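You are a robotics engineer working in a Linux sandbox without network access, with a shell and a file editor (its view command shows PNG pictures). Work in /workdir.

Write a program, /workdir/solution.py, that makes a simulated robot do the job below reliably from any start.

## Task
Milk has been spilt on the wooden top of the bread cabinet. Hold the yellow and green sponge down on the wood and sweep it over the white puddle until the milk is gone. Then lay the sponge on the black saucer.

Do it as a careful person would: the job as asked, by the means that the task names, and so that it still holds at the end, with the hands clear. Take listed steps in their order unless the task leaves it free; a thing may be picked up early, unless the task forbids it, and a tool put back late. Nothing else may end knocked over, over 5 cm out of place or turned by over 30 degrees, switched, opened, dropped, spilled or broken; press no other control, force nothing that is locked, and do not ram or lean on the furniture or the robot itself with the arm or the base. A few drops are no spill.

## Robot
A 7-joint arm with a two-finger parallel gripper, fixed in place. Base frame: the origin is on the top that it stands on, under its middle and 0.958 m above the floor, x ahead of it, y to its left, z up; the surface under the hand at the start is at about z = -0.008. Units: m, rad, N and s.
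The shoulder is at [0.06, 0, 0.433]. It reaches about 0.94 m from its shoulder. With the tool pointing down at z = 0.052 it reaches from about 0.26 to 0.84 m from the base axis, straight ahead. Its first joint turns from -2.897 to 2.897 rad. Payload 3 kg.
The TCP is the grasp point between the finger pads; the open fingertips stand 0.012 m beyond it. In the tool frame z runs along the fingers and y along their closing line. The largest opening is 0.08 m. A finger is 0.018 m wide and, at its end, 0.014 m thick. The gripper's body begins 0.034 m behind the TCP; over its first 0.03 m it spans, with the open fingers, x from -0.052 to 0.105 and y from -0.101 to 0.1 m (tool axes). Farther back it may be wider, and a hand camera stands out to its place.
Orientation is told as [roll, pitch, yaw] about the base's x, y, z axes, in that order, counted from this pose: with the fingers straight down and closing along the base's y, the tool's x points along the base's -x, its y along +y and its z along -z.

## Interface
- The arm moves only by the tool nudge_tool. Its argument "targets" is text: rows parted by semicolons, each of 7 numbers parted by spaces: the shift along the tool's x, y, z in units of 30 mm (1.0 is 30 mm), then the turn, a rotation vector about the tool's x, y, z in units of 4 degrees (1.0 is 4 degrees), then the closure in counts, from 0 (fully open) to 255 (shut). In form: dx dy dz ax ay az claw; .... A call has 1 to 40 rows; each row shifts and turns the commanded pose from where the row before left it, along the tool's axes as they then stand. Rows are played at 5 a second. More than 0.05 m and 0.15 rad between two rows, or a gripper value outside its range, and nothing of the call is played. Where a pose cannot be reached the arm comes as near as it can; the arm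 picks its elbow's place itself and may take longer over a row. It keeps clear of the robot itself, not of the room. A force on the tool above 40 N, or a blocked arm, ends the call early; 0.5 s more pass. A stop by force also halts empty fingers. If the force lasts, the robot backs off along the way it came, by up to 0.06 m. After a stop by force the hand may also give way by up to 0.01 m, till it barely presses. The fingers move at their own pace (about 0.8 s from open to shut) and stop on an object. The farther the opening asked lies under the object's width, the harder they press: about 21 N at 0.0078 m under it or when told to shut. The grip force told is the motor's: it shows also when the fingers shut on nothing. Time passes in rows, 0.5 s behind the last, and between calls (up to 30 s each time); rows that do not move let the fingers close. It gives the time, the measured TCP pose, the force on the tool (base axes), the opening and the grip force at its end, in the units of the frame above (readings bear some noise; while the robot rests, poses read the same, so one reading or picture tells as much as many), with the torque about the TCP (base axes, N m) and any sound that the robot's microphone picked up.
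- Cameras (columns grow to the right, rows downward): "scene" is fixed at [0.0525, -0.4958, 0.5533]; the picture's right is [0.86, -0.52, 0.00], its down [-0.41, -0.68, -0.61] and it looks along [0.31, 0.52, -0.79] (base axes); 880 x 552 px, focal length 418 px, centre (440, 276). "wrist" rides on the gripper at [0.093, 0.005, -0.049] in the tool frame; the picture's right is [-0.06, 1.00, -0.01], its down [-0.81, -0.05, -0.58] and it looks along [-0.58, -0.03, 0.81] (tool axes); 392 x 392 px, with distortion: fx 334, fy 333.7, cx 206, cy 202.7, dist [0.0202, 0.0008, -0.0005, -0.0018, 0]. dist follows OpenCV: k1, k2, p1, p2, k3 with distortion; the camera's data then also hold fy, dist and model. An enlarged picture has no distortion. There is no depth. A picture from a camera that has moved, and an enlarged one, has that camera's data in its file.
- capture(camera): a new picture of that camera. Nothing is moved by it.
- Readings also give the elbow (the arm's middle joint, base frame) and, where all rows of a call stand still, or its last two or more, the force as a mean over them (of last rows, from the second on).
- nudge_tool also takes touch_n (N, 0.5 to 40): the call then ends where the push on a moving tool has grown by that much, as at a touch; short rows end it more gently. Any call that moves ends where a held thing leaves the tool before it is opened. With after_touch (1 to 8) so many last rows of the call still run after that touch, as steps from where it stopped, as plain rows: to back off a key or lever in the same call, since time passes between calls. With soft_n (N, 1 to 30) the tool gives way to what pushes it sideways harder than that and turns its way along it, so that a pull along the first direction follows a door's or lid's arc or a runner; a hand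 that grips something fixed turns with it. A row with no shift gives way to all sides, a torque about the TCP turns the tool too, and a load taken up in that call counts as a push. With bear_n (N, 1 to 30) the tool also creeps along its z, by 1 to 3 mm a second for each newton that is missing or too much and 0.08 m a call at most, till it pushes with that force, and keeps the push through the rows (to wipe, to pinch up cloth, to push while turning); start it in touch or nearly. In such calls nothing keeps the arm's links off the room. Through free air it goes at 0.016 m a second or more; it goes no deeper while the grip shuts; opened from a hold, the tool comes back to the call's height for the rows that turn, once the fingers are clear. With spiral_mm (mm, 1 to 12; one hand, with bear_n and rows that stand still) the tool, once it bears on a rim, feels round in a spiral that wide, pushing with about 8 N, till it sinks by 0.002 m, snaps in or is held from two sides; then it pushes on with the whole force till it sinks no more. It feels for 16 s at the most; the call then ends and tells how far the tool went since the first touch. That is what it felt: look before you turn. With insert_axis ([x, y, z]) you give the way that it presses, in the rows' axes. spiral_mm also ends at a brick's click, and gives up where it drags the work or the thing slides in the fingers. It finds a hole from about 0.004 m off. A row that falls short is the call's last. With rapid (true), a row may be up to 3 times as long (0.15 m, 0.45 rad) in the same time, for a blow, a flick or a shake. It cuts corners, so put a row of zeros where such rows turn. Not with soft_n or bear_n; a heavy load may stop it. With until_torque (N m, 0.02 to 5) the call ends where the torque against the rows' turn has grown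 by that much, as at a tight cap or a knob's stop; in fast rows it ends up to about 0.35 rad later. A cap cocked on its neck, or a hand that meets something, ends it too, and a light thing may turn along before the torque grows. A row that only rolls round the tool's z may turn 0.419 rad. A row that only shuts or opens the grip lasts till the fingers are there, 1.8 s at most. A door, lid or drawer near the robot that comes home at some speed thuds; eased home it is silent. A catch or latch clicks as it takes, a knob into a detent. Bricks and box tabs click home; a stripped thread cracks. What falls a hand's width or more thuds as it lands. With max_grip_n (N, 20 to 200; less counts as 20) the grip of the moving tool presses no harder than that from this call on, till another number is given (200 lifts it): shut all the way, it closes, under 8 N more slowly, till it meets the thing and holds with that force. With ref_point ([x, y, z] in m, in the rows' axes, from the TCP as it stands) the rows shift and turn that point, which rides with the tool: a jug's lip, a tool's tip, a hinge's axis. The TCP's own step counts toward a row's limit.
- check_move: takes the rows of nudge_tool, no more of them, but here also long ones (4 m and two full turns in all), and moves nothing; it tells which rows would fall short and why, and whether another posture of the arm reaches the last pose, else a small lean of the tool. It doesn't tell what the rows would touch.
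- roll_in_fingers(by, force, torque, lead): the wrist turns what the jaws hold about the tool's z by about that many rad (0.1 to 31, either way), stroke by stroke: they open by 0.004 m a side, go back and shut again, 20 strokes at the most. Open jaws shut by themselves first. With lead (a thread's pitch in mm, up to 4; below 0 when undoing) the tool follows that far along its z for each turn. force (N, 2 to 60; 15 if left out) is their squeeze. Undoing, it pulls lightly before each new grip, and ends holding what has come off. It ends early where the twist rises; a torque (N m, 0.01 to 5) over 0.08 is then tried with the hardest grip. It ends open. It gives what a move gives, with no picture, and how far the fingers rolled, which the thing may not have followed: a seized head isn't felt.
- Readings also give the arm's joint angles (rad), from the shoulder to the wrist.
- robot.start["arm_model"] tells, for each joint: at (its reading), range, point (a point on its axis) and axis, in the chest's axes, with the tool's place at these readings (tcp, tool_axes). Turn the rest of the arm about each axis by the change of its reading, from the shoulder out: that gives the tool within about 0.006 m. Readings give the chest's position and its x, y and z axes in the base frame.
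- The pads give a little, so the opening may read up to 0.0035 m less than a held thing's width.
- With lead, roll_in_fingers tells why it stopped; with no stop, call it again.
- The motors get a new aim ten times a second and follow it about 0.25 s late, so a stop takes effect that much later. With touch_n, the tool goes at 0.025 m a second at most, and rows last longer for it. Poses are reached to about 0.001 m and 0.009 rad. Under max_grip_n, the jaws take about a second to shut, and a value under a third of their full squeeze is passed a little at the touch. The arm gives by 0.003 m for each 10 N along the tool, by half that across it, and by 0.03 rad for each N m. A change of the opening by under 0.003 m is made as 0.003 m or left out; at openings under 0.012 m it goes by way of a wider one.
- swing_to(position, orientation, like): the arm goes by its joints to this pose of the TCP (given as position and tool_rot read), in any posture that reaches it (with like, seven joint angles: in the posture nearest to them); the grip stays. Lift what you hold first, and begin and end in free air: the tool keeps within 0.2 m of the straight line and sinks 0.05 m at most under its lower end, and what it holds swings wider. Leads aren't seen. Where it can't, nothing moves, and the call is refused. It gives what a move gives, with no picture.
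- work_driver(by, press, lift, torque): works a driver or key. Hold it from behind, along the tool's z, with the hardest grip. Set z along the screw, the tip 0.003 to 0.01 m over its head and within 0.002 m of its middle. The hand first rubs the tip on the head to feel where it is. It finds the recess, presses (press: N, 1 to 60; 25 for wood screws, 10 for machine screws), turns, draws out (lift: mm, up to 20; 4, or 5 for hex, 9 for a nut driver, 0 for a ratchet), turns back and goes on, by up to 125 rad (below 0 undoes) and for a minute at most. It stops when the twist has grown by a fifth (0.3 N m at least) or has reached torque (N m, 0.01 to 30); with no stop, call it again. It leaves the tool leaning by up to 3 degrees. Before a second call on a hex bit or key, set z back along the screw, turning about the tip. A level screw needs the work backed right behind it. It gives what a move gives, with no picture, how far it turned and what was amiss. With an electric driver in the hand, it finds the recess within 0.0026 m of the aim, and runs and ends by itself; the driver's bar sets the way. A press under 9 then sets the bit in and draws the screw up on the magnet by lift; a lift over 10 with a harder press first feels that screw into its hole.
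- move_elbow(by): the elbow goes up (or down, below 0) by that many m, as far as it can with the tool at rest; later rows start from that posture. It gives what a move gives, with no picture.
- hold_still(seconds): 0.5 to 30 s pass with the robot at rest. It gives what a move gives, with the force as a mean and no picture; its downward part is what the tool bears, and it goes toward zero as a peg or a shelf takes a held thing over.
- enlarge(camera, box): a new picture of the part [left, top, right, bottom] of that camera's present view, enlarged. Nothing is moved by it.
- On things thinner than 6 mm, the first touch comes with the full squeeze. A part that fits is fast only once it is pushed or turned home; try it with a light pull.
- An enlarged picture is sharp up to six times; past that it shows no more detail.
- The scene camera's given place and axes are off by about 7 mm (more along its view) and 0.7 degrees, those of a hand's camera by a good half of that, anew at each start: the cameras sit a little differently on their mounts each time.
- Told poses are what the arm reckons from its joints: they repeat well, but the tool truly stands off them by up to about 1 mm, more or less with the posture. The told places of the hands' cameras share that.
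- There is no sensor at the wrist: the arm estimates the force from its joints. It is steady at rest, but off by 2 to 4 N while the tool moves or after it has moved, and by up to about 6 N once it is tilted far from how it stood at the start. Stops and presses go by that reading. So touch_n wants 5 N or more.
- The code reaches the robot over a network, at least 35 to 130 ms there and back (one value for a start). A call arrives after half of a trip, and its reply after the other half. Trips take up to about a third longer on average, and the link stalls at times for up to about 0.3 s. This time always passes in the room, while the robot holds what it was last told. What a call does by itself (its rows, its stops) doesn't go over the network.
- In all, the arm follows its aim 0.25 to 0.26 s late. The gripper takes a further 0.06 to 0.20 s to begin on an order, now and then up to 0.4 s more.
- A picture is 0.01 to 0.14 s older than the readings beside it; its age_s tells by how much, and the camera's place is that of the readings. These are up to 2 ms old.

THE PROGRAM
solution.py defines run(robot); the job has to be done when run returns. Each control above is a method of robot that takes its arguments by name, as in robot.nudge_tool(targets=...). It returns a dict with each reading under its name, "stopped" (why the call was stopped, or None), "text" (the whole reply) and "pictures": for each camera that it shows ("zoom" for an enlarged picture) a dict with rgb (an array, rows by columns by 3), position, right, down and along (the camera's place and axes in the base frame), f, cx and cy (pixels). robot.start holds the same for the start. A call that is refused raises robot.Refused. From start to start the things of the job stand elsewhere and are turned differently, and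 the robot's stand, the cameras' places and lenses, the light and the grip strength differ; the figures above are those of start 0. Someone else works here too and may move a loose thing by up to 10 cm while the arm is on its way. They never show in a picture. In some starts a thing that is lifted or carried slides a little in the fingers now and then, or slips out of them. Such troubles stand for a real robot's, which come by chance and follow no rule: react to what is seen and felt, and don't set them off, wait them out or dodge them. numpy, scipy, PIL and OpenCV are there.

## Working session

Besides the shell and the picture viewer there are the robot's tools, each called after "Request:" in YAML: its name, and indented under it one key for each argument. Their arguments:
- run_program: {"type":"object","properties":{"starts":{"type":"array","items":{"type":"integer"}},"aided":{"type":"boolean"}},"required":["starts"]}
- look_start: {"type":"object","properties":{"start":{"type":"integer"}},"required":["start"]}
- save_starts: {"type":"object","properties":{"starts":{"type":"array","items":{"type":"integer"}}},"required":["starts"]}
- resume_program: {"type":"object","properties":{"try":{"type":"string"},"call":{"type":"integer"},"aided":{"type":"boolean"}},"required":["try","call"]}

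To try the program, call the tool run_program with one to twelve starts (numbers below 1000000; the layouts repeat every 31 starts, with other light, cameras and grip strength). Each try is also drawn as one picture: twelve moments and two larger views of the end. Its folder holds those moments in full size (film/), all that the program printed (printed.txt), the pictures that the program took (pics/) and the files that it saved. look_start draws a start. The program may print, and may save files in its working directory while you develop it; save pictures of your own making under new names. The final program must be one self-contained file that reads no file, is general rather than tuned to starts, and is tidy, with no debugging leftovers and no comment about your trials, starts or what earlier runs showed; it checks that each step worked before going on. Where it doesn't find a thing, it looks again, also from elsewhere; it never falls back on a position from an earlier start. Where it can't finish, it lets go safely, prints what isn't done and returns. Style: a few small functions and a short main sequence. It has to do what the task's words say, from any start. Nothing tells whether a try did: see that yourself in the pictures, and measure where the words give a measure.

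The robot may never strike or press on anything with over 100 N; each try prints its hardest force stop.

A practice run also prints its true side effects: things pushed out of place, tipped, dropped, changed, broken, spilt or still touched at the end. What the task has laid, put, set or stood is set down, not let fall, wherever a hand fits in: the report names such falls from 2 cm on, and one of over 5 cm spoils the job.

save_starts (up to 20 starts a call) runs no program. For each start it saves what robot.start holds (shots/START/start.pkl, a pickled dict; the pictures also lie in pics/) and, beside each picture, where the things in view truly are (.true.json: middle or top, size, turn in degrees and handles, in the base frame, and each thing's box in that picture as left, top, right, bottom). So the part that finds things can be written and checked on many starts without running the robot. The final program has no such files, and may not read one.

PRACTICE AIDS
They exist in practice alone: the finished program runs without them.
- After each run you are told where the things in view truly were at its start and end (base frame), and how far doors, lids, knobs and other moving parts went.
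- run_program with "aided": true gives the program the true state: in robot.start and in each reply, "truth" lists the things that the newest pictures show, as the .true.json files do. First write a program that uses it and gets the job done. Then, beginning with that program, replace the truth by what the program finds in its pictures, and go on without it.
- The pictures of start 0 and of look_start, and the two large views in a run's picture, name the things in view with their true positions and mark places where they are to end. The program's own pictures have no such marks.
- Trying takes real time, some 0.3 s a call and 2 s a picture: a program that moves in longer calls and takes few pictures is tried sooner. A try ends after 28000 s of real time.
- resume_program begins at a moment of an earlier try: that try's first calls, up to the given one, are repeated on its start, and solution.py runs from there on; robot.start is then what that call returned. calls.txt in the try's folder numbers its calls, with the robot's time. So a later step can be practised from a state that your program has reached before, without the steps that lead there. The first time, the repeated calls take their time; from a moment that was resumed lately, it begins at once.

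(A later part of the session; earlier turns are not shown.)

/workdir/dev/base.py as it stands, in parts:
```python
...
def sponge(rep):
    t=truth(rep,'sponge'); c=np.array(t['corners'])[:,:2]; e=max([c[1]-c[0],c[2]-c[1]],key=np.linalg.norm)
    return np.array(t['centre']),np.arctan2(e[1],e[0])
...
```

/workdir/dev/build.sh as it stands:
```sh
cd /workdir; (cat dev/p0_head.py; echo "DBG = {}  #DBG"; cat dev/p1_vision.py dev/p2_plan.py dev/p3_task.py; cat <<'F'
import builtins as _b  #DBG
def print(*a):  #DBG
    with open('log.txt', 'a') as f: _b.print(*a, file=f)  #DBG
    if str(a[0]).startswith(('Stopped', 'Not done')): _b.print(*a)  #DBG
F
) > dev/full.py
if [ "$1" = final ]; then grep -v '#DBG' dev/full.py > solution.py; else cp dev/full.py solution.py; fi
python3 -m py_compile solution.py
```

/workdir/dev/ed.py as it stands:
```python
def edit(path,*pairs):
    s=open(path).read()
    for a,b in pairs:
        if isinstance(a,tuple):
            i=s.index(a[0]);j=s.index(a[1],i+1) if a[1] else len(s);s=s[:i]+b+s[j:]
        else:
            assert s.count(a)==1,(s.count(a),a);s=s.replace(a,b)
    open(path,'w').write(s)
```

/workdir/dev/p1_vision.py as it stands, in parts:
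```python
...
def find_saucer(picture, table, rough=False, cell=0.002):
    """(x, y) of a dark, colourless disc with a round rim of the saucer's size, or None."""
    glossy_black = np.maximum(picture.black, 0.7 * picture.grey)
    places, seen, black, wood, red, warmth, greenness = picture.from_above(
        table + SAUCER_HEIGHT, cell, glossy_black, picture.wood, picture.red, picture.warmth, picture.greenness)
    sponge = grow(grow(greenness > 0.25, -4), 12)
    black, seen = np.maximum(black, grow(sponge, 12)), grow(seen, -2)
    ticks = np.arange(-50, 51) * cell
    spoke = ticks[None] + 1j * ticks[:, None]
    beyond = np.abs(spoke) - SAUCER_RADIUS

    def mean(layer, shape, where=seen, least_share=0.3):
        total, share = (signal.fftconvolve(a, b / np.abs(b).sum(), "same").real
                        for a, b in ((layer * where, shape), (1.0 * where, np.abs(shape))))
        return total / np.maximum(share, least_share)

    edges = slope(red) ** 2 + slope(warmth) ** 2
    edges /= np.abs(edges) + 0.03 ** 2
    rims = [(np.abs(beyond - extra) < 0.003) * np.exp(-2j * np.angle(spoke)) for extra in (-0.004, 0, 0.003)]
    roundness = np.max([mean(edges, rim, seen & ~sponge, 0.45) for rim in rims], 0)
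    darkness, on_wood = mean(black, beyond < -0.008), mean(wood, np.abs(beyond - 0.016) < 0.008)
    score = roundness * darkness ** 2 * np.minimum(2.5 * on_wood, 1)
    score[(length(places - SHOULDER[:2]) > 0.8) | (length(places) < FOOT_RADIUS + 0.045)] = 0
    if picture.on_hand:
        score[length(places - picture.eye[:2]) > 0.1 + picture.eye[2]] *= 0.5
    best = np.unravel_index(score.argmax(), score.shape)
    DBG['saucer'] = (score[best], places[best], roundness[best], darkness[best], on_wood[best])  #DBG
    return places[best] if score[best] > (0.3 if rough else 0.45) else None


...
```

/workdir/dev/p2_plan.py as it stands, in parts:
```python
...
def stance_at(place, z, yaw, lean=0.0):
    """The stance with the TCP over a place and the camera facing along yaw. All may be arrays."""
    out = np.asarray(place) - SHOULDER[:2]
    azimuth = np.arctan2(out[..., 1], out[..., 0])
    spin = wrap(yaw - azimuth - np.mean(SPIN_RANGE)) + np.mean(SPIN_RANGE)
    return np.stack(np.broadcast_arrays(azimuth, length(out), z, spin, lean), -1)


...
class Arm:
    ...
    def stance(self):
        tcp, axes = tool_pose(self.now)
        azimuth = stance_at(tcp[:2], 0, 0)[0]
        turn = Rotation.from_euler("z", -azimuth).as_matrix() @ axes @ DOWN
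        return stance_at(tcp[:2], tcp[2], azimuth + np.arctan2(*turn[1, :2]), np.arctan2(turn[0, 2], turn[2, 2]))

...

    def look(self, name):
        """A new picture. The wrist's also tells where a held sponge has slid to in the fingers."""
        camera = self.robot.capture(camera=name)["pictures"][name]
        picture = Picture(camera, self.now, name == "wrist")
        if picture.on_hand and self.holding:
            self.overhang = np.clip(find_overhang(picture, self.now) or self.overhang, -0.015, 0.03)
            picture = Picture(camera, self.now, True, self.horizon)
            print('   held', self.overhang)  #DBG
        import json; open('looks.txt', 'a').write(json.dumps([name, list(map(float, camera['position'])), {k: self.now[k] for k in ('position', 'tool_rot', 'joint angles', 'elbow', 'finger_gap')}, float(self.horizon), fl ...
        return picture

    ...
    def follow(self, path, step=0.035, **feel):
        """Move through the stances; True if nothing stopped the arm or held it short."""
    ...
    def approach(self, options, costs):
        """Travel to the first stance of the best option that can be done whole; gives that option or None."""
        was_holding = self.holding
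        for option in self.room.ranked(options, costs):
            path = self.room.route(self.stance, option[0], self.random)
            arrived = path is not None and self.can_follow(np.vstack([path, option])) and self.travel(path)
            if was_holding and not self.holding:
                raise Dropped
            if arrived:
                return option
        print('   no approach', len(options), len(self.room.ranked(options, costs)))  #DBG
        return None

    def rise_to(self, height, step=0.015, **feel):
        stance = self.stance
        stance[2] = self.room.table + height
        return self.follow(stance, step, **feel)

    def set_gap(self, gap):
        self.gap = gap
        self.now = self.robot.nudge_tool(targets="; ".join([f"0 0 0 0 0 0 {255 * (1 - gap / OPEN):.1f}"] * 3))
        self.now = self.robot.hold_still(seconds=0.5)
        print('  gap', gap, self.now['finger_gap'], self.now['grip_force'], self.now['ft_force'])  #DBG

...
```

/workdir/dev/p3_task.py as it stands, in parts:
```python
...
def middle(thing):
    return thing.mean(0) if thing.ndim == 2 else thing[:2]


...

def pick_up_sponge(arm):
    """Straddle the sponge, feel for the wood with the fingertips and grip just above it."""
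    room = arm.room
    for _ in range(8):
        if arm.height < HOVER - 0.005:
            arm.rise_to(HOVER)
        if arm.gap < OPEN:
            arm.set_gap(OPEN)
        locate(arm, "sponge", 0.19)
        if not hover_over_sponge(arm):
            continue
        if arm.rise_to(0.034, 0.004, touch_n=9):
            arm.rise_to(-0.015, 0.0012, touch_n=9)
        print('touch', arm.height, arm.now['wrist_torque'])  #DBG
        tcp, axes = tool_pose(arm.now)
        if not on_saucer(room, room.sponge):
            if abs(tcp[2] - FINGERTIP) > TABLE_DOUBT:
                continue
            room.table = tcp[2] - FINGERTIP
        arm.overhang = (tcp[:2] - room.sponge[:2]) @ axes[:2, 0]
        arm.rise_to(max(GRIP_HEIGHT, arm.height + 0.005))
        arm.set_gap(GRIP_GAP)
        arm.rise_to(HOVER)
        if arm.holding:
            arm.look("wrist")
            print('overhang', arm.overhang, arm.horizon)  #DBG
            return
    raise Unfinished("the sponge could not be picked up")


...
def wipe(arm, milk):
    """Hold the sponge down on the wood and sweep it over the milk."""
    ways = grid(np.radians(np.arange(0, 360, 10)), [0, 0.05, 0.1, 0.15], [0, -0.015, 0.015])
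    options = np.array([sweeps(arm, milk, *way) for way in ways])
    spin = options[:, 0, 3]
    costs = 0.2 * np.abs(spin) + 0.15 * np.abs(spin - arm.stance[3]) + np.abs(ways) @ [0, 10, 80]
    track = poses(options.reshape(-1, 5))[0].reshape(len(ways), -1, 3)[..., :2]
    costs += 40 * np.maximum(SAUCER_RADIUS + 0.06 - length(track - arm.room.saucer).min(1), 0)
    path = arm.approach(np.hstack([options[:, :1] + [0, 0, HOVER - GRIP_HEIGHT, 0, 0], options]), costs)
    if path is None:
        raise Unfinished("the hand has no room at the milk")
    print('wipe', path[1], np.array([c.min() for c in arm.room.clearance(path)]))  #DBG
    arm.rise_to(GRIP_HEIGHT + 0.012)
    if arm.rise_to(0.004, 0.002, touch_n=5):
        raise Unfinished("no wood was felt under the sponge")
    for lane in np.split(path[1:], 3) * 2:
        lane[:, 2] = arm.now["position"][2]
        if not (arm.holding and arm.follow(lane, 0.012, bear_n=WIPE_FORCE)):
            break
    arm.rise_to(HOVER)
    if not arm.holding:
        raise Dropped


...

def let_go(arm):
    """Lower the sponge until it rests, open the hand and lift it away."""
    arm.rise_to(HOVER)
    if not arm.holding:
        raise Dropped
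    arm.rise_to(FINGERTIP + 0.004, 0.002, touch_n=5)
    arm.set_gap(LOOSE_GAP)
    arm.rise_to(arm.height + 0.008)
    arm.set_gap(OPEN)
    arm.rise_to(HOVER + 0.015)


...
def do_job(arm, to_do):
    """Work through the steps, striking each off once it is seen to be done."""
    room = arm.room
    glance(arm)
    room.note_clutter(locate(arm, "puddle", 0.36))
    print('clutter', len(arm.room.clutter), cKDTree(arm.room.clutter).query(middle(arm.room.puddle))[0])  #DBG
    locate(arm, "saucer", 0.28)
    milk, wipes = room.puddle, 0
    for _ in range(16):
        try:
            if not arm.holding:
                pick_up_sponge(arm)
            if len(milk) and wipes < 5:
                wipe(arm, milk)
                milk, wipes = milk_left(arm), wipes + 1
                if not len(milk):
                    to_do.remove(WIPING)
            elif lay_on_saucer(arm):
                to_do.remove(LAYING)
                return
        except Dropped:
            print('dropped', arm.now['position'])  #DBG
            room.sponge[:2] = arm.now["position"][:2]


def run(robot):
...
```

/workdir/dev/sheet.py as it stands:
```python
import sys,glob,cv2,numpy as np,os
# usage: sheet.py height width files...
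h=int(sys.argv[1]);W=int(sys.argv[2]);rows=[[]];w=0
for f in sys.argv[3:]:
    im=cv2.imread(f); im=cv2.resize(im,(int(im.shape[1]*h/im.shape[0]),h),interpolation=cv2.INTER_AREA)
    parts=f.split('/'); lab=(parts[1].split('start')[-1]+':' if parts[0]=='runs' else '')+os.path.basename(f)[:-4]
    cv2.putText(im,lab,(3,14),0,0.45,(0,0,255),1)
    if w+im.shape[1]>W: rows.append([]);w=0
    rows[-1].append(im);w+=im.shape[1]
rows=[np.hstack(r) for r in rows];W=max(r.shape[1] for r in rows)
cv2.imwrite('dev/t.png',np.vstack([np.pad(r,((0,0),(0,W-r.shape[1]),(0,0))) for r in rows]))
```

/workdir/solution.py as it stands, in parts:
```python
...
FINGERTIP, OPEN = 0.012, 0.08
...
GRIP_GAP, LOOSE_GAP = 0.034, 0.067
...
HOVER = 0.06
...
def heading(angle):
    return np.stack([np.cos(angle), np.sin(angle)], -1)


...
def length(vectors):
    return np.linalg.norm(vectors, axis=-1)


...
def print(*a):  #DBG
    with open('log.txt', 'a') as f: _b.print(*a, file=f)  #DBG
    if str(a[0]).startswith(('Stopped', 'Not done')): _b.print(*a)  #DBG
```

```bash
cd /workdir && sed -i 's/(0.3 if rough else 0.45)/(0.35 if rough else 0.5)/' dev/p1_vision.py && cat > dev/inject.py <<'E'
import sys,pickle,os
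os.system('sh dev/build.sh')
modes={}
for a in sys.argv[1:]:
    s,m=a.split(':');modes[tuple(pickle.load(open(f'shots/{s}/start.pkl','rb'))['position'])]=m
open('solution.py','a').write('''
MODES=%r
_run,_wipe,_left,_carry,_let=run,wipe,milk_left,carry_over,let_go
ST={}
def run(robot):
    ST['m']=MODES[min(MODES,key=lambda k:length(np.array(k)-robot.start['position']))];print('mode',ST['m']);_run(robot)
def lose(arm,m):
    if ST['m']!=m: return
    ST['m']=None;print('slid')
    arm.robot.nudge_tool(targets='0 0 0 0 0 0 0;0 0 0 0 0 0 0')
def due(m): return ST['m']==m
def shut(arm): arm.set_gap(GRIP_GAP)
def wipe(arm,milk):
    if due('A'):
        s=arm.stance;g=stance_at(middle(milk),0.1,s[0]+s[3]);g[3]=s[3];arm.follow(g,0.02);lose(arm,'A');shut(arm)
    _wipe(arm,milk)
def milk_left(arm):
    for m,sg in(('E',1),('F',-1)):
        if due(m):
            arm.approach(stance_at(middle(arm.room.puddle),0.125,arm.stance[0])[None,None],np.zeros(1));back=arm.stance
            arm.robot.nudge_tool(targets=';'.join(['0 0 0 %%d 0 0 146.6'%%sg]*15));lose(arm,m)
            arm.robot.nudge_tool(targets=';'.join(['0 0 0 %%d 0 0 0'%%-sg]*15));shut(arm)
    r=_left(arm)
    if due('B'): lose(arm,'B');shut(arm)
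    return r
def carry_over(arm,c):
    if due('C'): lose(arm,'C');shut(arm)
    for m,a,d in(('G',0,0.06),('H',np.pi/2,0.055)):
        if due(m):
            _carry(arm,c);s=arm.stance;arm.follow(stance_at(c+d*heading(s[0]+s[3]+a),0.1,s[0]+s[3]),0.02);lose(arm,m);shut(arm)
    return _carry(arm,c)
def let_go(arm):
    if due('D'): lose(arm,'D');shut(arm)
    _let(arm)
'''%modes)
E
python3 - <<'E'
import sys;sys.path.insert(0,'dev')
from ed import edit
edit('dev/p2_plan.py',("""        was_holding = self.holding
""","""        self.check_grip()
"""),("""            if was_holding and not self.holding:
                raise Dropped
""","""            self.check_grip()
"""),
("    def look(self, name):",'''    def check_grip(self):
        if self.gap == GRIP_GAP and not self.holding:
            raise Dropped

    def look(self, name):'''))
edit('dev/p3_task.py',("""    arm.rise_to(HOVER)
    if not arm.holding:
        raise Dropped


""","""    arm.rise_to(HOVER)
    arm.check_grip()


"""),
("""    arm.rise_to(HOVER)
    if not arm.holding:
        raise Dropped
    arm.rise_to(FINGERTIP + 0.004, 0.002, touch_n=5)
""","""    arm.rise_to(HOVER + 0.005, 0.005, touch_n=9)
    arm.check_grip()
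    arm.rise_to(FINGERTIP + 0.004, 0.002, touch_n=5)
    arm.check_grip()
"""),
("""    if arm.rise_to(0.004, 0.002, touch_n=5):
""","""    arm.check_grip()
    if arm.rise_to(0.004, 0.002, touch_n=5):
"""),
("""        if arm.height < HOVER - 0.005:
            arm.rise_to(HOVER)
        if arm.gap < OPEN:
            arm.set_gap(OPEN)
""","""        free_hand(arm)
"""),
("def pick_up_sponge(arm):",'''def free_hand(arm):
    if arm.height < HOVER - 0.005:
        arm.rise_to(HOVER + 0.015)
    if arm.gap < OPEN:
        arm.set_gap(OPEN)


def pick_up_sponge(arm):'''),
("""            let_go(arm)
    shifts""","""            let_go(arm)
    free_hand(arm)
    shifts"""),
("""        try:
            if not arm.holding:""","""        try:
            arm.check_grip()
            if not arm.holding:"""))
E
python3 dev/inject.py 68:A 69:B 71:C 72:D 73:E 75:F 76:G 77:H
```

```text
(no output)
```

Request:
run_program:
  starts: [68,69,71,72,73,75,76,77]

```text
start 68: the program ran to its end; ended at 32 s after 27 calls; force stops 0; side effects: sponge was dropped, not set down; picture: runs/015_start68/film.png
truly, at the start (base frame, m): sponge middle [0.255, -0.147, 0.011]; saucer middle [0.468, -0.13, 0.006], turned -161.0 degrees
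truly, at the end (base frame, m): sponge middle [0.381, -0.312, 0.011]; saucer middle [0.468, -0.13, 0.006], turned -161.0 degrees
truly, parts that move: utensil drawer slides from 0 (shut) to 340 (open) mm: 51 at the start, 51 to 51 on the way, 51 at the end
Not done: wiping up the milk and laying the sponge on the saucer.

start 69: the program ran to its end; ended at 66 s after 40 calls; force stops 0; side effects: sponge was dropped, not set down; picture: runs/015_start69/film.png
truly, at the start (base frame, m): sponge middle [0.308, 0.024, 0.013]; saucer middle [0.502, 0.344, 0.008], turned -63.0 degrees
truly, at the end (base frame, m): sponge middle [0.506, 0.107, 0.013]; saucer middle [0.502, 0.344, 0.008], turned -63.0 degrees
truly, parts that move: utensil drawer slides from 0 (shut) to 340 (open) mm: 52.3 at the start, 52.3 to 52.3 on the way, 52.3 at the end; order pad drawer slides from 0 (shut) to 340 (open) mm: 0 at the start, 0 to 0 on the way, 0 at the end
Not done: laying the sponge on the saucer.

start 71: the program ran to its end; ended at 77 s after 45 calls; force stops 0; side effects: sponge was dropped, not set down; picture: runs/015_start71/film.png
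truly, at the start (base frame, m): sponge middle [0.224, -0.213, 0.016]; saucer middle [0.637, -0.128, 0.01], turned -34.0 degrees
truly, at the end (base frame, m): sponge middle [0.61, -0.11, 0.033]; saucer middle [0.637, -0.128, 0.01], turned -34.0 degrees
truly, parts that move: utensil drawer slides from 0 (shut) to 340 (open) mm: 49.9 at the start, 49.9 to 49.9 on the way, 49.9 at the end; order pad drawer slides from 0 (shut) to 340 (open) mm: 0 at the start, 0 to 0 on the way, 0 at the end
Not done: laying the sponge on the saucer.

start 72: the program ran to its end; ended at 93 s after 54 calls; force stops 0; side effects: sponge was dropped, not set down; picture: runs/015_start72/film.png
truly, at the start (base frame, m): sponge middle [0.261, -0.133, 0.015]; saucer middle [0.334, 0.21, 0.01], turned -3.0 degrees
truly, at the end (base frame, m): sponge middle [0.34, 0.209, 0.026]; saucer middle [0.334, 0.21, 0.01], turned -3.0 degrees
truly, parts that move: utensil drawer slides from 0 (shut) to 340 (open) mm: 38.7 at the start, 38.7 to 38.7 on the way, 38.7 at the end; order pad drawer slides from 0 (shut) to 340 (open) mm: 0 at the start, 0 to 0 on the way, 0 at the end
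Not done: laying the sponge on the saucer.

start 73: the program ran to its end; ended at 86 s after 49 calls; force stops 0; side effects: sponge was dropped, not set down; picture: runs/015_start73/film.png
truly, at the start (base frame, m): sponge middle [0.201, 0.348, 0.016]; saucer middle [0.487, 0.319, 0.011], turned -32.0 degrees
truly, at the end (base frame, m): sponge middle [0.515, 0.005, 0.016]; saucer middle [0.487, 0.319, 0.011], turned -32.0 degrees
truly, parts that move: utensil drawer slides from 0 (shut) to 340 (open) mm: 0 at the start, 0 to 0 on the way, 0 at the end
Not done: wiping up the milk and laying the sponge on the saucer.

start 75: the program ran to its end; ended at 72 s after 42 calls; force stops 0; side effects: sponge was dropped, not set down; picture: runs/015_start75/film.png
truly, at the start (base frame, m): sponge middle [0.389, -0.085, 0.01]; saucer middle [0.328, 0.222, 0.005], turned 9.0 degrees; bread roll middle [0.836, 0.189, 0.021]
truly, at the end (base frame, m): sponge middle [0.474, 0.075, 0.01]; saucer middle [0.328, 0.222, 0.005], turned 9.0 degrees; bread roll middle [0.836, 0.189, 0.021]
truly, parts that move: utensil drawer slides from 0 (shut) to 340 (open) mm: 35.5 at the start, 35.5 to 35.5 on the way, 35.5 at the end
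Not done: wiping up the milk and laying the sponge on the saucer.

start 76: the program ran to its end; ended at 88 s after 56 calls; force stops 0; side effects: none; picture: runs/015_start76/film.png
truly, at the start (base frame, m): sponge middle [0.233, 0.374, 0.009]; saucer middle [0.403, 0.391, 0.003], turned 90.0 degrees
truly, at the end (base frame, m): sponge middle [0.433, 0.474, 0.023]; saucer middle [0.403, 0.391, 0.003], turned 90.0 degrees; bread roll middle [0.828, 0.332, 0.02]; roll basket middle [0.888, 0.331, 0.028], turned -1.0 degrees
truly, parts that move: order pad drawer slides from 0 (shut) to 340 (open) mm: 0 at the start, 0 to 0 on the way, 0 at the end
Not done: laying the sponge on the saucer.

start 77: the program ran to its end; ended at 105 s after 61 calls; force stops 0; side effects: sponge was dropped, not set down; picture: runs/015_start77/film.png
truly, at the start (base frame, m): sponge middle [0.076, 0.311, 0.012]; saucer middle [0.429, 0.351, 0.006], turned -148.0 degrees
truly, at the end (base frame, m): sponge middle [0.392, 0.359, 0.029]; saucer middle [0.429, 0.351, 0.006], turned -148.0 degrees
truly, parts that move: utensil drawer slides from 0 (shut) to 340 (open) mm: 0 at the start, 0 to 0 on the way, 0 at the end
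Not done: laying the sponge on the saucer.
```

```bash
cd /workdir && python3 dev/sum.py 015 | cut -c1-150; python3 - <<'E'
import sys;sys.path.insert(0,'dev')
from ed import edit
edit('dev/p3_task.py',("""            room.sponge[:2] = arm.now["position"][:2]
""","""            room.sponge[:2] = arm.now["position"][:2]
            free_hand(arm)
"""))
E
sed -i 's/\]\*15)/]*22)/g' dev/inject.py; python3 dev/inject.py 68:A 69:B 71:C 72:D 73:E 75:F 76:G 77:H
```

```text
68 pu sa(0.93) sp h T11 o4 SLID DROPPED DROPPED DROPPED DROPPED DROPPED DROPPED DROPPED DROPPED DROPPED DROPPED DROPPED DROPPED DROPPED DROPPED DROPPE
69 pu sa(0.88) sp h T10 o4 W(l0. f0.052 c0.068) d0 SLID DROPPED DROPPED DROPPED DROPPED DROPPED DROPPED DROPPED DROPPED DROPPED DROPPED DROPPED DROPPE
71 pu sa(0.89) sp h T12 o5 W(l0. f0.052 c1.) d0 sa(0.90) SLID DROPPED DROPPED DROPPED DROPPED DROPPED DROPPED DROPPED DROPPED DROPPED DROPPED DROPPED 
72 pu! pu sa(0.85) sp h! T12 o0 W(l0. f0.052 c0.068) d0 sa(0.88) SLID DROPPED DROPPED DROPPED DROPPED DROPPED DROPPED DROPPED DROPPED DROPPED DROPPED 
73 pu! pu sa(0.89) sp h T12 o-1 W(l0. f0.052 c0.063) SLID DROPPED DROPPED DROPPED DROPPED DROPPED DROPPED DROPPED DROPPED DROPPED DROPPED DROPPED DROP
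75 pu sa(0.83) sp h T6 o4 W(l0. f0.052 c0.068) SLID DROPPED DROPPED DROPPED DROPPED DROPPED DROPPED DROPPED DROPPED DROPPED DROPPED DROPPED DROPPED DR
76 pu sa(0.92) sp h h! T5 o10 W(l0. f0.052 c1.) d0 sa(0.89) SLID DROPPED DROPPED DROPPED DROPPED DROPPED DROPPED DROPPED DROPPED DROPPED DROPPED DROPP
77 pu sa(0.92) sp h h T8 o11 W(l0. f0.052 c1.) LEFT d0 sa(0.92) SLID DROPPED DROPPED DROPPED DROPPED DROPPED DROPPED DROPPED DROPPED DROPPED DROPPED D
```

Request:
run_program:
  starts: [68,69,71,72,73,75,76,77]

```text
start 68: the program ran to its end; ended at 110 s after 75 calls; force stops 0; side effects: none; picture: runs/016_start68/film.png
truly, at the start (base frame, m): sponge middle [0.255, -0.147, 0.011]; saucer middle [0.468, -0.13, 0.006], turned -161.0 degrees
truly, at the end (base frame, m): sponge middle [0.471, -0.128, 0.023]; saucer middle [0.468, -0.13, 0.006], turned -161.0 degrees
truly, parts that move: utensil drawer slides from 0 (shut) to 340 (open) mm: 51 at the start, 51 to 51 on the way, 51 at the end; order pad drawer slides from 0 (shut) to 340 (open) mm: 0 at the start, 0 to 0 on the way, 0 at the end

start 69: the program ran to its end; ended at 103 s after 71 calls; force stops 0; side effects: none; picture: runs/016_start69/film.png
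truly, at the start (base frame, m): sponge middle [0.308, 0.024, 0.013]; saucer middle [0.502, 0.344, 0.008], turned -63.0 degrees
truly, at the end (base frame, m): sponge middle [0.499, 0.348, 0.025]; saucer middle [0.502, 0.344, 0.008], turned -63.0 degrees; bread roll middle [0.827, 0.427, 0.025]
truly, parts that move: utensil drawer slides from 0 (shut) to 340 (open) mm: 52.3 at the start, 52.3 to 52.3 on the way, 52.3 at the end; order pad drawer slides from 0 (shut) to 340 (open) mm: 0 at the start, 0 to 0 on the way, 0 at the end

start 71: the program ran to its end; ended at 140 s after 100 calls; force stops 0; side effects: sponge was dropped, not set down; picture: runs/016_start71/film.png
truly, at the start (base frame, m): sponge middle [0.224, -0.213, 0.016]; saucer middle [0.637, -0.128, 0.01], turned -34.0 degrees
truly, at the end (base frame, m): sponge middle [0.643, -0.129, 0.028]; saucer middle [0.637, -0.132, 0.01], turned -37.0 degrees; bread roll middle [0.883, -0.415, 0.027]
truly, parts that move: utensil drawer slides from 0 (shut) to 340 (open) mm: 49.9 at the start, 49.9 to 49.9 on the way, 49.9 at the end; order pad drawer slides from 0 (shut) to 340 (open) mm: 0 at the start, 0 to 0 on the way, 0 at the end

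start 72: the program ran to its end; ended at 127 s after 87 calls; force stops 0; side effects: sponge was dropped, not set down; picture: runs/016_start72/film.png
truly, at the start (base frame, m): sponge middle [0.261, -0.133, 0.015]; saucer middle [0.334, 0.21, 0.01], turned -3.0 degrees
truly, at the end (base frame, m): sponge middle [0.337, 0.209, 0.026]; saucer middle [0.336, 0.21, 0.01], turned -4.0 degrees
truly, parts that move: utensil drawer slides from 0 (shut) to 340 (open) mm: 38.7 at the start, 38.7 to 38.7 on the way, 38.7 at the end; order pad drawer slides from 0 (shut) to 340 (open) mm: 0 at the start, 0 to 0 on the way, 0 at the end

start 73: the program ran to its end; ended at 166 s after 95 calls; force stops 0; side effects: none; picture: runs/016_start73/film.png
truly, at the start (base frame, m): sponge middle [0.201, 0.348, 0.016]; saucer middle [0.487, 0.319, 0.011], turned -32.0 degrees
truly, at the end (base frame, m): sponge middle [0.488, 0.322, 0.027]; saucer middle [0.487, 0.319, 0.011], turned -32.0 degrees
truly, parts that move: utensil drawer slides from 0 (shut) to 340 (open) mm: 0 at the start, 0 to 0 on the way, 0 at the end

start 75: the program ran to its end; ended at 150 s after 88 calls; force stops 0; side effects: none; picture: runs/016_start75/film.png
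truly, at the start (base frame, m): sponge middle [0.389, -0.085, 0.01]; saucer middle [0.328, 0.222, 0.005], turned 9.0 degrees; bread roll middle [0.836, 0.189, 0.021]
truly, at the end (base frame, m): sponge middle [0.324, 0.224, 0.021]; saucer middle [0.328, 0.222, 0.005], turned 9.0 degrees
truly, parts that move: utensil drawer slides from 0 (shut) to 340 (open) mm: 35.5 at the start, 35.5 to 35.5 on the way, 35.5 at the end

start 76: the program ran to its end; ended at 89 s after 59 calls; force stops 0; side effects: none; picture: runs/016_start76/film.png
truly, at the start (base frame, m): sponge middle [0.233, 0.374, 0.009]; saucer middle [0.403, 0.391, 0.003], turned 90.0 degrees
truly, at the end (base frame, m): sponge middle [0.432, 0.471, 0.024]; saucer middle [0.403, 0.391, 0.003], turned 90.0 degrees
truly, parts that move: order pad drawer slides from 0 (shut) to 340 (open) mm: 0 at the start, 0 to 0 on the way, 0 at the end
Stopped: the hand has no room at the sponge.
Not done: laying the sponge on the saucer.

start 77: the program ran to its end; ended at 263 s after 199 calls; force stops 0; side effects: none; picture: runs/016_start77/film.png
truly, at the start (base frame, m): sponge middle [0.076, 0.311, 0.012]; saucer middle [0.429, 0.351, 0.006], turned -148.0 degrees
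truly, at the end (base frame, m): sponge middle [0.43, 0.35, 0.023]; saucer middle [0.434, 0.348, 0.006], turned -147.0 degrees
truly, parts that move: utensil drawer slides from 0 (shut) to 340 (open) mm: 0 at the start, 0 to 0 on the way, 0 at the end
Stopped: the sponge was not found.
Not done: laying the sponge on the saucer.
```

```bash
cd /workdir && python3 dev/sum.py 016 | cut -c1-330; for s in 71 72 76; do echo == $s; sed -n '/^slid/,$p' runs/016_start$s/log.txt | grep -v -E 'route|bear_n|straighten|held' | sed -e 's/q \[[^]]*\]//' | cut -c1-130; done; grep -B3 -A3 'left the' runs/015_start77/log.txt | sed -e 's/q \[[^]]*\]//' | cut -c1-170; cat > dev/after.py <<'E'
import sys,glob,re,os
F=[]
for a in sys.argv[1:]:
    d,n=a.split(':');d='runs/'+d
    L=open(d+'/log.txt').read().split('\nslid')[0]
    k=len(re.findall(r'^(locate|hover|overhang|doubtful|over )',L,re.M))
    F+=sorted(glob.glob(d+'/pics/*wrist.png'))[k+1:k+1+int(n)]
os.system('python3 dev/sheet.py 250 1760 '+' '.join(F))
E
python3 dev/after.py 016_start71:5 016_start72:3 016_start73:4 016_start75:4 016_start76:1 016_start77:11
```

```text
68 pu sa(0.93) sp h T11 o3 SLID DROPPED sp h T9 o7 W(l0. f0.052 c0.068) d0 sa(0.86) sa(0.92)
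69 pu sa(0.87) sp h T10 o4 W(l0. f0.052 c0.068) d0 SLID DROPPED sp h T11 o6 sa(0.88) sa(0.84)
71 pu sa(0.89) sp h T12 o6 W(l0. f0.052 c1.) d0 sa(0.89) SLID DROPPED sp! sp TOPPLE sp! sp! sp! sp h! T31 o12 sa(0.89) sa(0.89)
72 pu! pu sa(0.85) sp h! T12 o2 W(l0. f0.052 c0.068) d0 sa(0.86) SLID DROPPED sp h h! T30 o11 sa(0.86) sa(0.85)
73 pu! pu sa(0.89) sp h T12 o-0 W(l0. f0.052 c0.064) SLID DROPPED sp h T12 o3 W(l0. f0.052 c0.065) d0 sa(0.88) sa(0.87)
75 pu sa(0.83) sp h T6 o4 W(l0. f0.052 c0.068) SLID DROPPED sp h T12 o7 W(l0. f0.052 c0.068) d0 sa(0.88) sa(0.87)
76 pu sa(0.93) sp h h! T5 o9 W(l0. f0.052 c1.) d0 sa(0.89) SLID DROPPED sp NOAP NOAP
77 pu sa(0.91) sp h h T8 o9 W(l0. f0.052 c1.) d0 sa(0.92) SLID DROPPED sp! sp! sp! sp! sp! sp TOPPLE sp! sp! sp! sp! sp! sp! chk chk chk chk chk chk chk chk
== 71
slid
  gap 0.034 0.034 0.1 [0.7, 2.4, 2.8]
dropped [0.665, -0.1091, 0.2431]
  gap 0.08 0.0798 0.0 [0.7, 2.3, 2.9]
  t71 4 {} [-0.165  0.598  0.131  0.142 -0.002] F [1.3, 2.4, 1.6] g 0.0798 0.1   []
   wall [0.642 0.767] 0.4756004764992543 3
locate sponge [ 0.665 -0.109] -> None 
  t73 7 {} [-0.173  0.605  0.127  0.833 -0.001] F [1.2, 2.8, 1.0] g 0.0798 0.1   []
  t76 7 {} [-0.181  0.613  0.122  1.572 -0.004] F [2.2, 2.9, 1.4] g 0.0798 0.0   []
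   wall [0.642 0.767] 0.4756004764992543 3
locate sponge [ 0.676 -0.11 ] -> [ 0.658 -0.105  0.225  0.058] 
  t80 11 {} [-0.172  0.607  0.09   0.392 -0.001] F [1.8, 4.3, 1.7] g 0.0798 0.1   []
topple [ 0.658 -0.105  0.225  0.058]
  t84 19 {'touch_n': 10} [-0.262  0.632  0.06   0.485  0.002] F [1.5, 3.2, 1.6] g 0.0798 0.3   []
  t86 3 {} [-0.229  0.607  0.123  0.512 -0.003] F [1.2, 4.3, 2.2] g 0.0798 0.2   []
   wall [0.642 0.767] 0.4756004764992543 3
locate sponge [ 0.668 -0.149] -> None 
  t88 7 {} [-0.231  0.616  0.126  1.224 -0.001] F [4.0, 2.4, 2.9] g 0.0798 0.0   []
  t90 7 {} [-0.231  0.625  0.129  1.952  0.002] F [1.2, 3.3, 1.9] g 0.0798 0.0   []
   wall [0.642 0.767] 0.4756004764992543 3
locate sponge [ 0.683 -0.139] -> None 
  t92 7 {} [-0.224  0.628  0.12   2.625  0.069] F [2.8, 2.3, 0.4] g 0.0798 0.0   []
  t96 7 {} [-0.215  0.63   0.11   3.33   0.146] F [1.8, 1.9, 2.0] g 0.0798 0.0   []
   wall [0.642 0.767] 0.4756004764992543 3
locate sponge [ 0.663 -0.134] -> None 
  t98 3 {} [-0.276  0.659  0.203  3.154  0.005] F [2.7, 2.6, 0.6] g 0.0798 0.1   []
   wall [0.642 0.767] 0.4756004764992543 3
locate sponge [ 0.667 -0.145] -> [ 0.655 -0.139  0.159  0.028] 
  t100 9 {} [-0.262  0.642  0.154  2.231 -0.002] F [0.8, 0.9, 2.4] g 0.0798 0.0   []
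  t103 8 {} [-0.249  0.624  0.112  1.371  0.005] F [0.9, 2.2, 1.1] g 0.0798 0.0   []
  t105 9 {} [-0.232  0.605  0.06   0.394 -0.004] F [1.5, 5.3, 2.3] g 0.0798 0.1   []
hover None
  t107 7 {'touch_n': 9} [-0.232  0.605  0.035  0.396  0.002] F [-0.2, 3.3, 2.5] g 0.0796 0.1   []
  t109 42 {'touch_n': 9} [-0.233  0.606  0.032  0.394 -0.006] F [1.4, 1.6, 5.2] g 0.0798 0.1  stopped in row 6: the force on the t
touch 0.031400000000000004 [-0.33, 0.05, -0.02]
  t110 1 {} [-0.232  0.605  0.035  0.394  0.001] F [2.5, 3.8, 0.7] g 0.0798 0.0   []
  gap 0.034 0.0363 8.2 [2.0, 1.8, 1.1]
  t114 2 {} [-0.232  0.605  0.059  0.394  0.001] F [1.2, 4.3, 2.9] g 0.0361 8.1   []
overhang 0.012011042934662736 0.07245696680901402
  t118 8 {} [-0.158  0.596  0.245  0.416  0.004] F [0.9, 4.0, 0.6] g 0.0361 8.0   []
   wall [0.642 0.767] 0.4756004764992543 3
locate saucer [ 0.638 -0.126] -> [ 0.638 -0.13 ] [ 0.894  0.638 -0.13   0.898  0.998  1.   ]
  t120 5 {} [-0.229  0.582  0.13   0.486 -0.001] F [0.0, 3.6, 3.4] g 0.0361 7.7   []
over [ 0.638 -0.13 ] 0.9331968688557291
  t124 13 {'touch_n': 9} [-0.231  0.583  0.066  0.489  0.002] F [-0.2, 3.2, 3.0] g 0.0361 7.7   []
  t129 25 {'touch_n': 5} [-0.23   0.584  0.03   0.488 -0.005] F [2.5, 4.2, 5.0] g 0.0363 8.5  stopped in row 22: the force on the 
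  gap 0.067 0.0674 0.1 [2.3, 5.0, 1.8]
  t132 1 {} [-0.231  0.582  0.037  0.489 -0.004] F [2.4, 3.2, 1.9] g 0.0674 0.1   []
  gap 0.08 0.08 0.1 [2.6, 1.6, 1.4]
  t136 3 {} [-0.231  0.582  0.075  0.489 -0.005] F [0.1, 4.9, -0.3] g 0.08 0.1   []
  t138 3 {} [-0.223  0.563  0.151  0.516  0.008] F [0.5, 2.4, 1.3] g 0.08 0.0   []
   wall [0.642 0.767] 0.474088367975693 4
locate saucer [ 0.638 -0.13 ] -> [ 0.634 -0.13 ] [ 0.885  0.634 -0.13   0.885  1.     0.933]
laid [ 0.646 -0.127  0.197  0.028] [ 0.634 -0.13 ]
  t140 2 {} [-0.222  0.563  0.201  0.513  0.004] F [1.0, 2.3, 2.1] g 0.08 0.0   []
Done: the milk is gone and the sponge lies on the saucer.
== 72
slid
  gap 0.034 0.0346 0.1 [-2.2, 1.6, 0.0]
  t90 13 {'touch_n': 9} [0.64  0.343 0.065 0.671 0.005] F [0.1, 1.2, 1.4] g 0.0346 0.0   []
dropped [0.3354, 0.2052, 0.0649]
  gap 0.08 0.0798 0.0 [-0.3, -0.1, 1.7]
  t93 2 {} [ 0.647  0.335  0.123  0.664 -0.005] F [-0.2, 0.5, -0.6] g 0.0798 0.1   []
   wall [0.626 0.78 ] 0.49610995272706393 4
locate sponge [0.335 0.205] -> [0.345 0.215 1.309 0.028] 
  t95 2 {} [0.634 0.352 0.059 0.672 0.004] F [0.4, 0.3, 0.7] g 0.0798 0.0   []
hover [0.341 0.201 1.284 0.028]
  t96 1 {} [ 0.609  0.341  0.061  0.672 -0.005] F [-0.4, 0.9, 0.3] g 0.0798 0.0   []
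hover None
  t98 7 {'touch_n': 9} [ 0.609  0.341  0.034  0.674 -0.002] F [0.2, 0.2, 0.4] g 0.0798 0.1   []
  t100 41 {'touch_n': 9} [ 0.608  0.342  0.03   0.673 -0.011] F [-1.0, 0.4, 2.7] g 0.0796 0.1  stopped in row 7: the force on the 
touch 0.0296 [0.01, -0.12, -0.08]
  t101 1 {} [ 0.608  0.34   0.034  0.673 -0.005] F [-1.1, 0.9, -1.8] g 0.0798 0.1   []
  gap 0.034 0.0363 7.8 [-0.7, 1.6, 0.3]
  t104 2 {} [ 0.608  0.341  0.059  0.675 -0.002] F [0.4, 0.9, -1.0] g 0.0361 8.0   []
overhang 0.011489482537040144 0.09082015550056972
  t107 8 {} [0.714 0.344 0.236 0.712 0.001] F [-0.4, 0.2, -1.0] g 0.0361 8.1   []
   wall [0.626 0.78 ] 0.49610995272706393 4
locate saucer [0.336 0.206] -> [0.336 0.206] [0.865 0.336 0.206 0.871 0.996 1.   ]
  t109 5 {} [ 0.621  0.336  0.13   0.686 -0.002] F [-0.6, 1.2, 1.0] g 0.0361 8.1   []
over [0.336 0.202] 0.8511053752512223
  t113 13 {'touch_n': 9} [0.62  0.335 0.065 0.689 0.   ] F [-1.0, 0.1, 0.1] g 0.0361 7.8   []
  t117 25 {'touch_n': 5} [0.621 0.335 0.033 0.686 0.001] F [-1.0, -0.5, 2.3] g 0.0363 8.1  stopped in row 19: the force on the too
  gap 0.067 0.0673 0.2 [-0.6, -1.0, 0.8]
  t120 1 {} [ 0.62   0.336  0.041  0.687 -0.002] F [-0.8, -0.1, -1.5] g 0.0673 0.1   []
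  gap 0.08 0.08 0.0 [-0.5, 0.2, -0.8]
  t124 3 {} [ 0.621  0.335  0.074  0.686 -0.002] F [0.1, -0.1, -0.8] g 0.08 0.1   []
  t125 3 {} [0.65  0.317 0.149 0.711 0.   ] F [0.4, 0.6, 0.0] g 0.08 0.1   []
   wall [0.626 0.78 ] 0.49610995272706393 5
locate saucer [0.336 0.206] -> [0.336 0.206] [0.848 0.336 0.206 0.848 1.    0.999]
laid [0.339 0.208 1.313 0.028] [0.336 0.206]
  t127 3 {} [0.449 0.367 0.201 0.713 0.002] F [-0.6, 0.6, -0.5] g 0.08 0.0   []
Done: the milk is gone and the sponge lies on the saucer.
== 76
slid
  gap 0.034 0.034 0.1 [1.1, 1.9, -0.7]
dropped [0.4155, 0.4431, 0.0998]
  gap 0.08 0.0796 0.1 [1.2, 2.1, -0.7]
  t87 6 {} [ 0.895  0.54   0.118  0.705 -0.003] F [2.1, 0.2, -0.7] g 0.0796 0.1   []
   wall [-0.008  1.   ] 0.488832735719217 3
locate sponge [0.415 0.443] -> [0.437 0.48  2.929 0.028] 
   no approach 0 0
   no approach 300 0
Stopped: the hand has no room at the sponge.
  t89 3 {} [ 0.894  0.49   0.192  0.705 -0.005] F [2.0, 0.8, -1.5] g 0.0796 0.1   []
Not done: laying the sponge on the saucer.
  t74 18 {'bear_n': 5} [ 0.001  0.359  0.015 -0.003 -0.004] F [1.4, 3.9, 4.7] g 0.0359 8.5   []
  t78 18 {'bear_n': 5} [ 0.003  0.346  0.015 -0.004  0.005] F [0.1, 4.3, 4.5] g 0.0359 8.7   []
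  t82 19 {'bear_n': 5} [-0.     0.371  0.016 -0.     0.   ] F [0.8, 2.4, 4.9] g 0.0359 9.2   []
  t84 3 {} [-0.004  0.37   0.054  0.002 -0.005] F [1.0, -0.1, -1.0] g 0.0341 9.3  stopped in row 3: the held thing left the tool; the commande []
   route [-0.004  0.37   0.054  0.002 -0.005] [0.171 0.397 0.188 0.251 0.   ] firm 0.086 0.086 0.092 loose 1.000 True
   straighten t86 [-0.004  0.583  0.     2.674  0.    -0.12  -0.002] [0.002, 0.583, 0.014, 2.674, 0.082, -0.12, -0.068] None
  t88 7 {} [ 0.171  0.397  0.189  0.253 -0.002] F [0.3, -0.7, -1.4] g 0.0341 8.8   []
```

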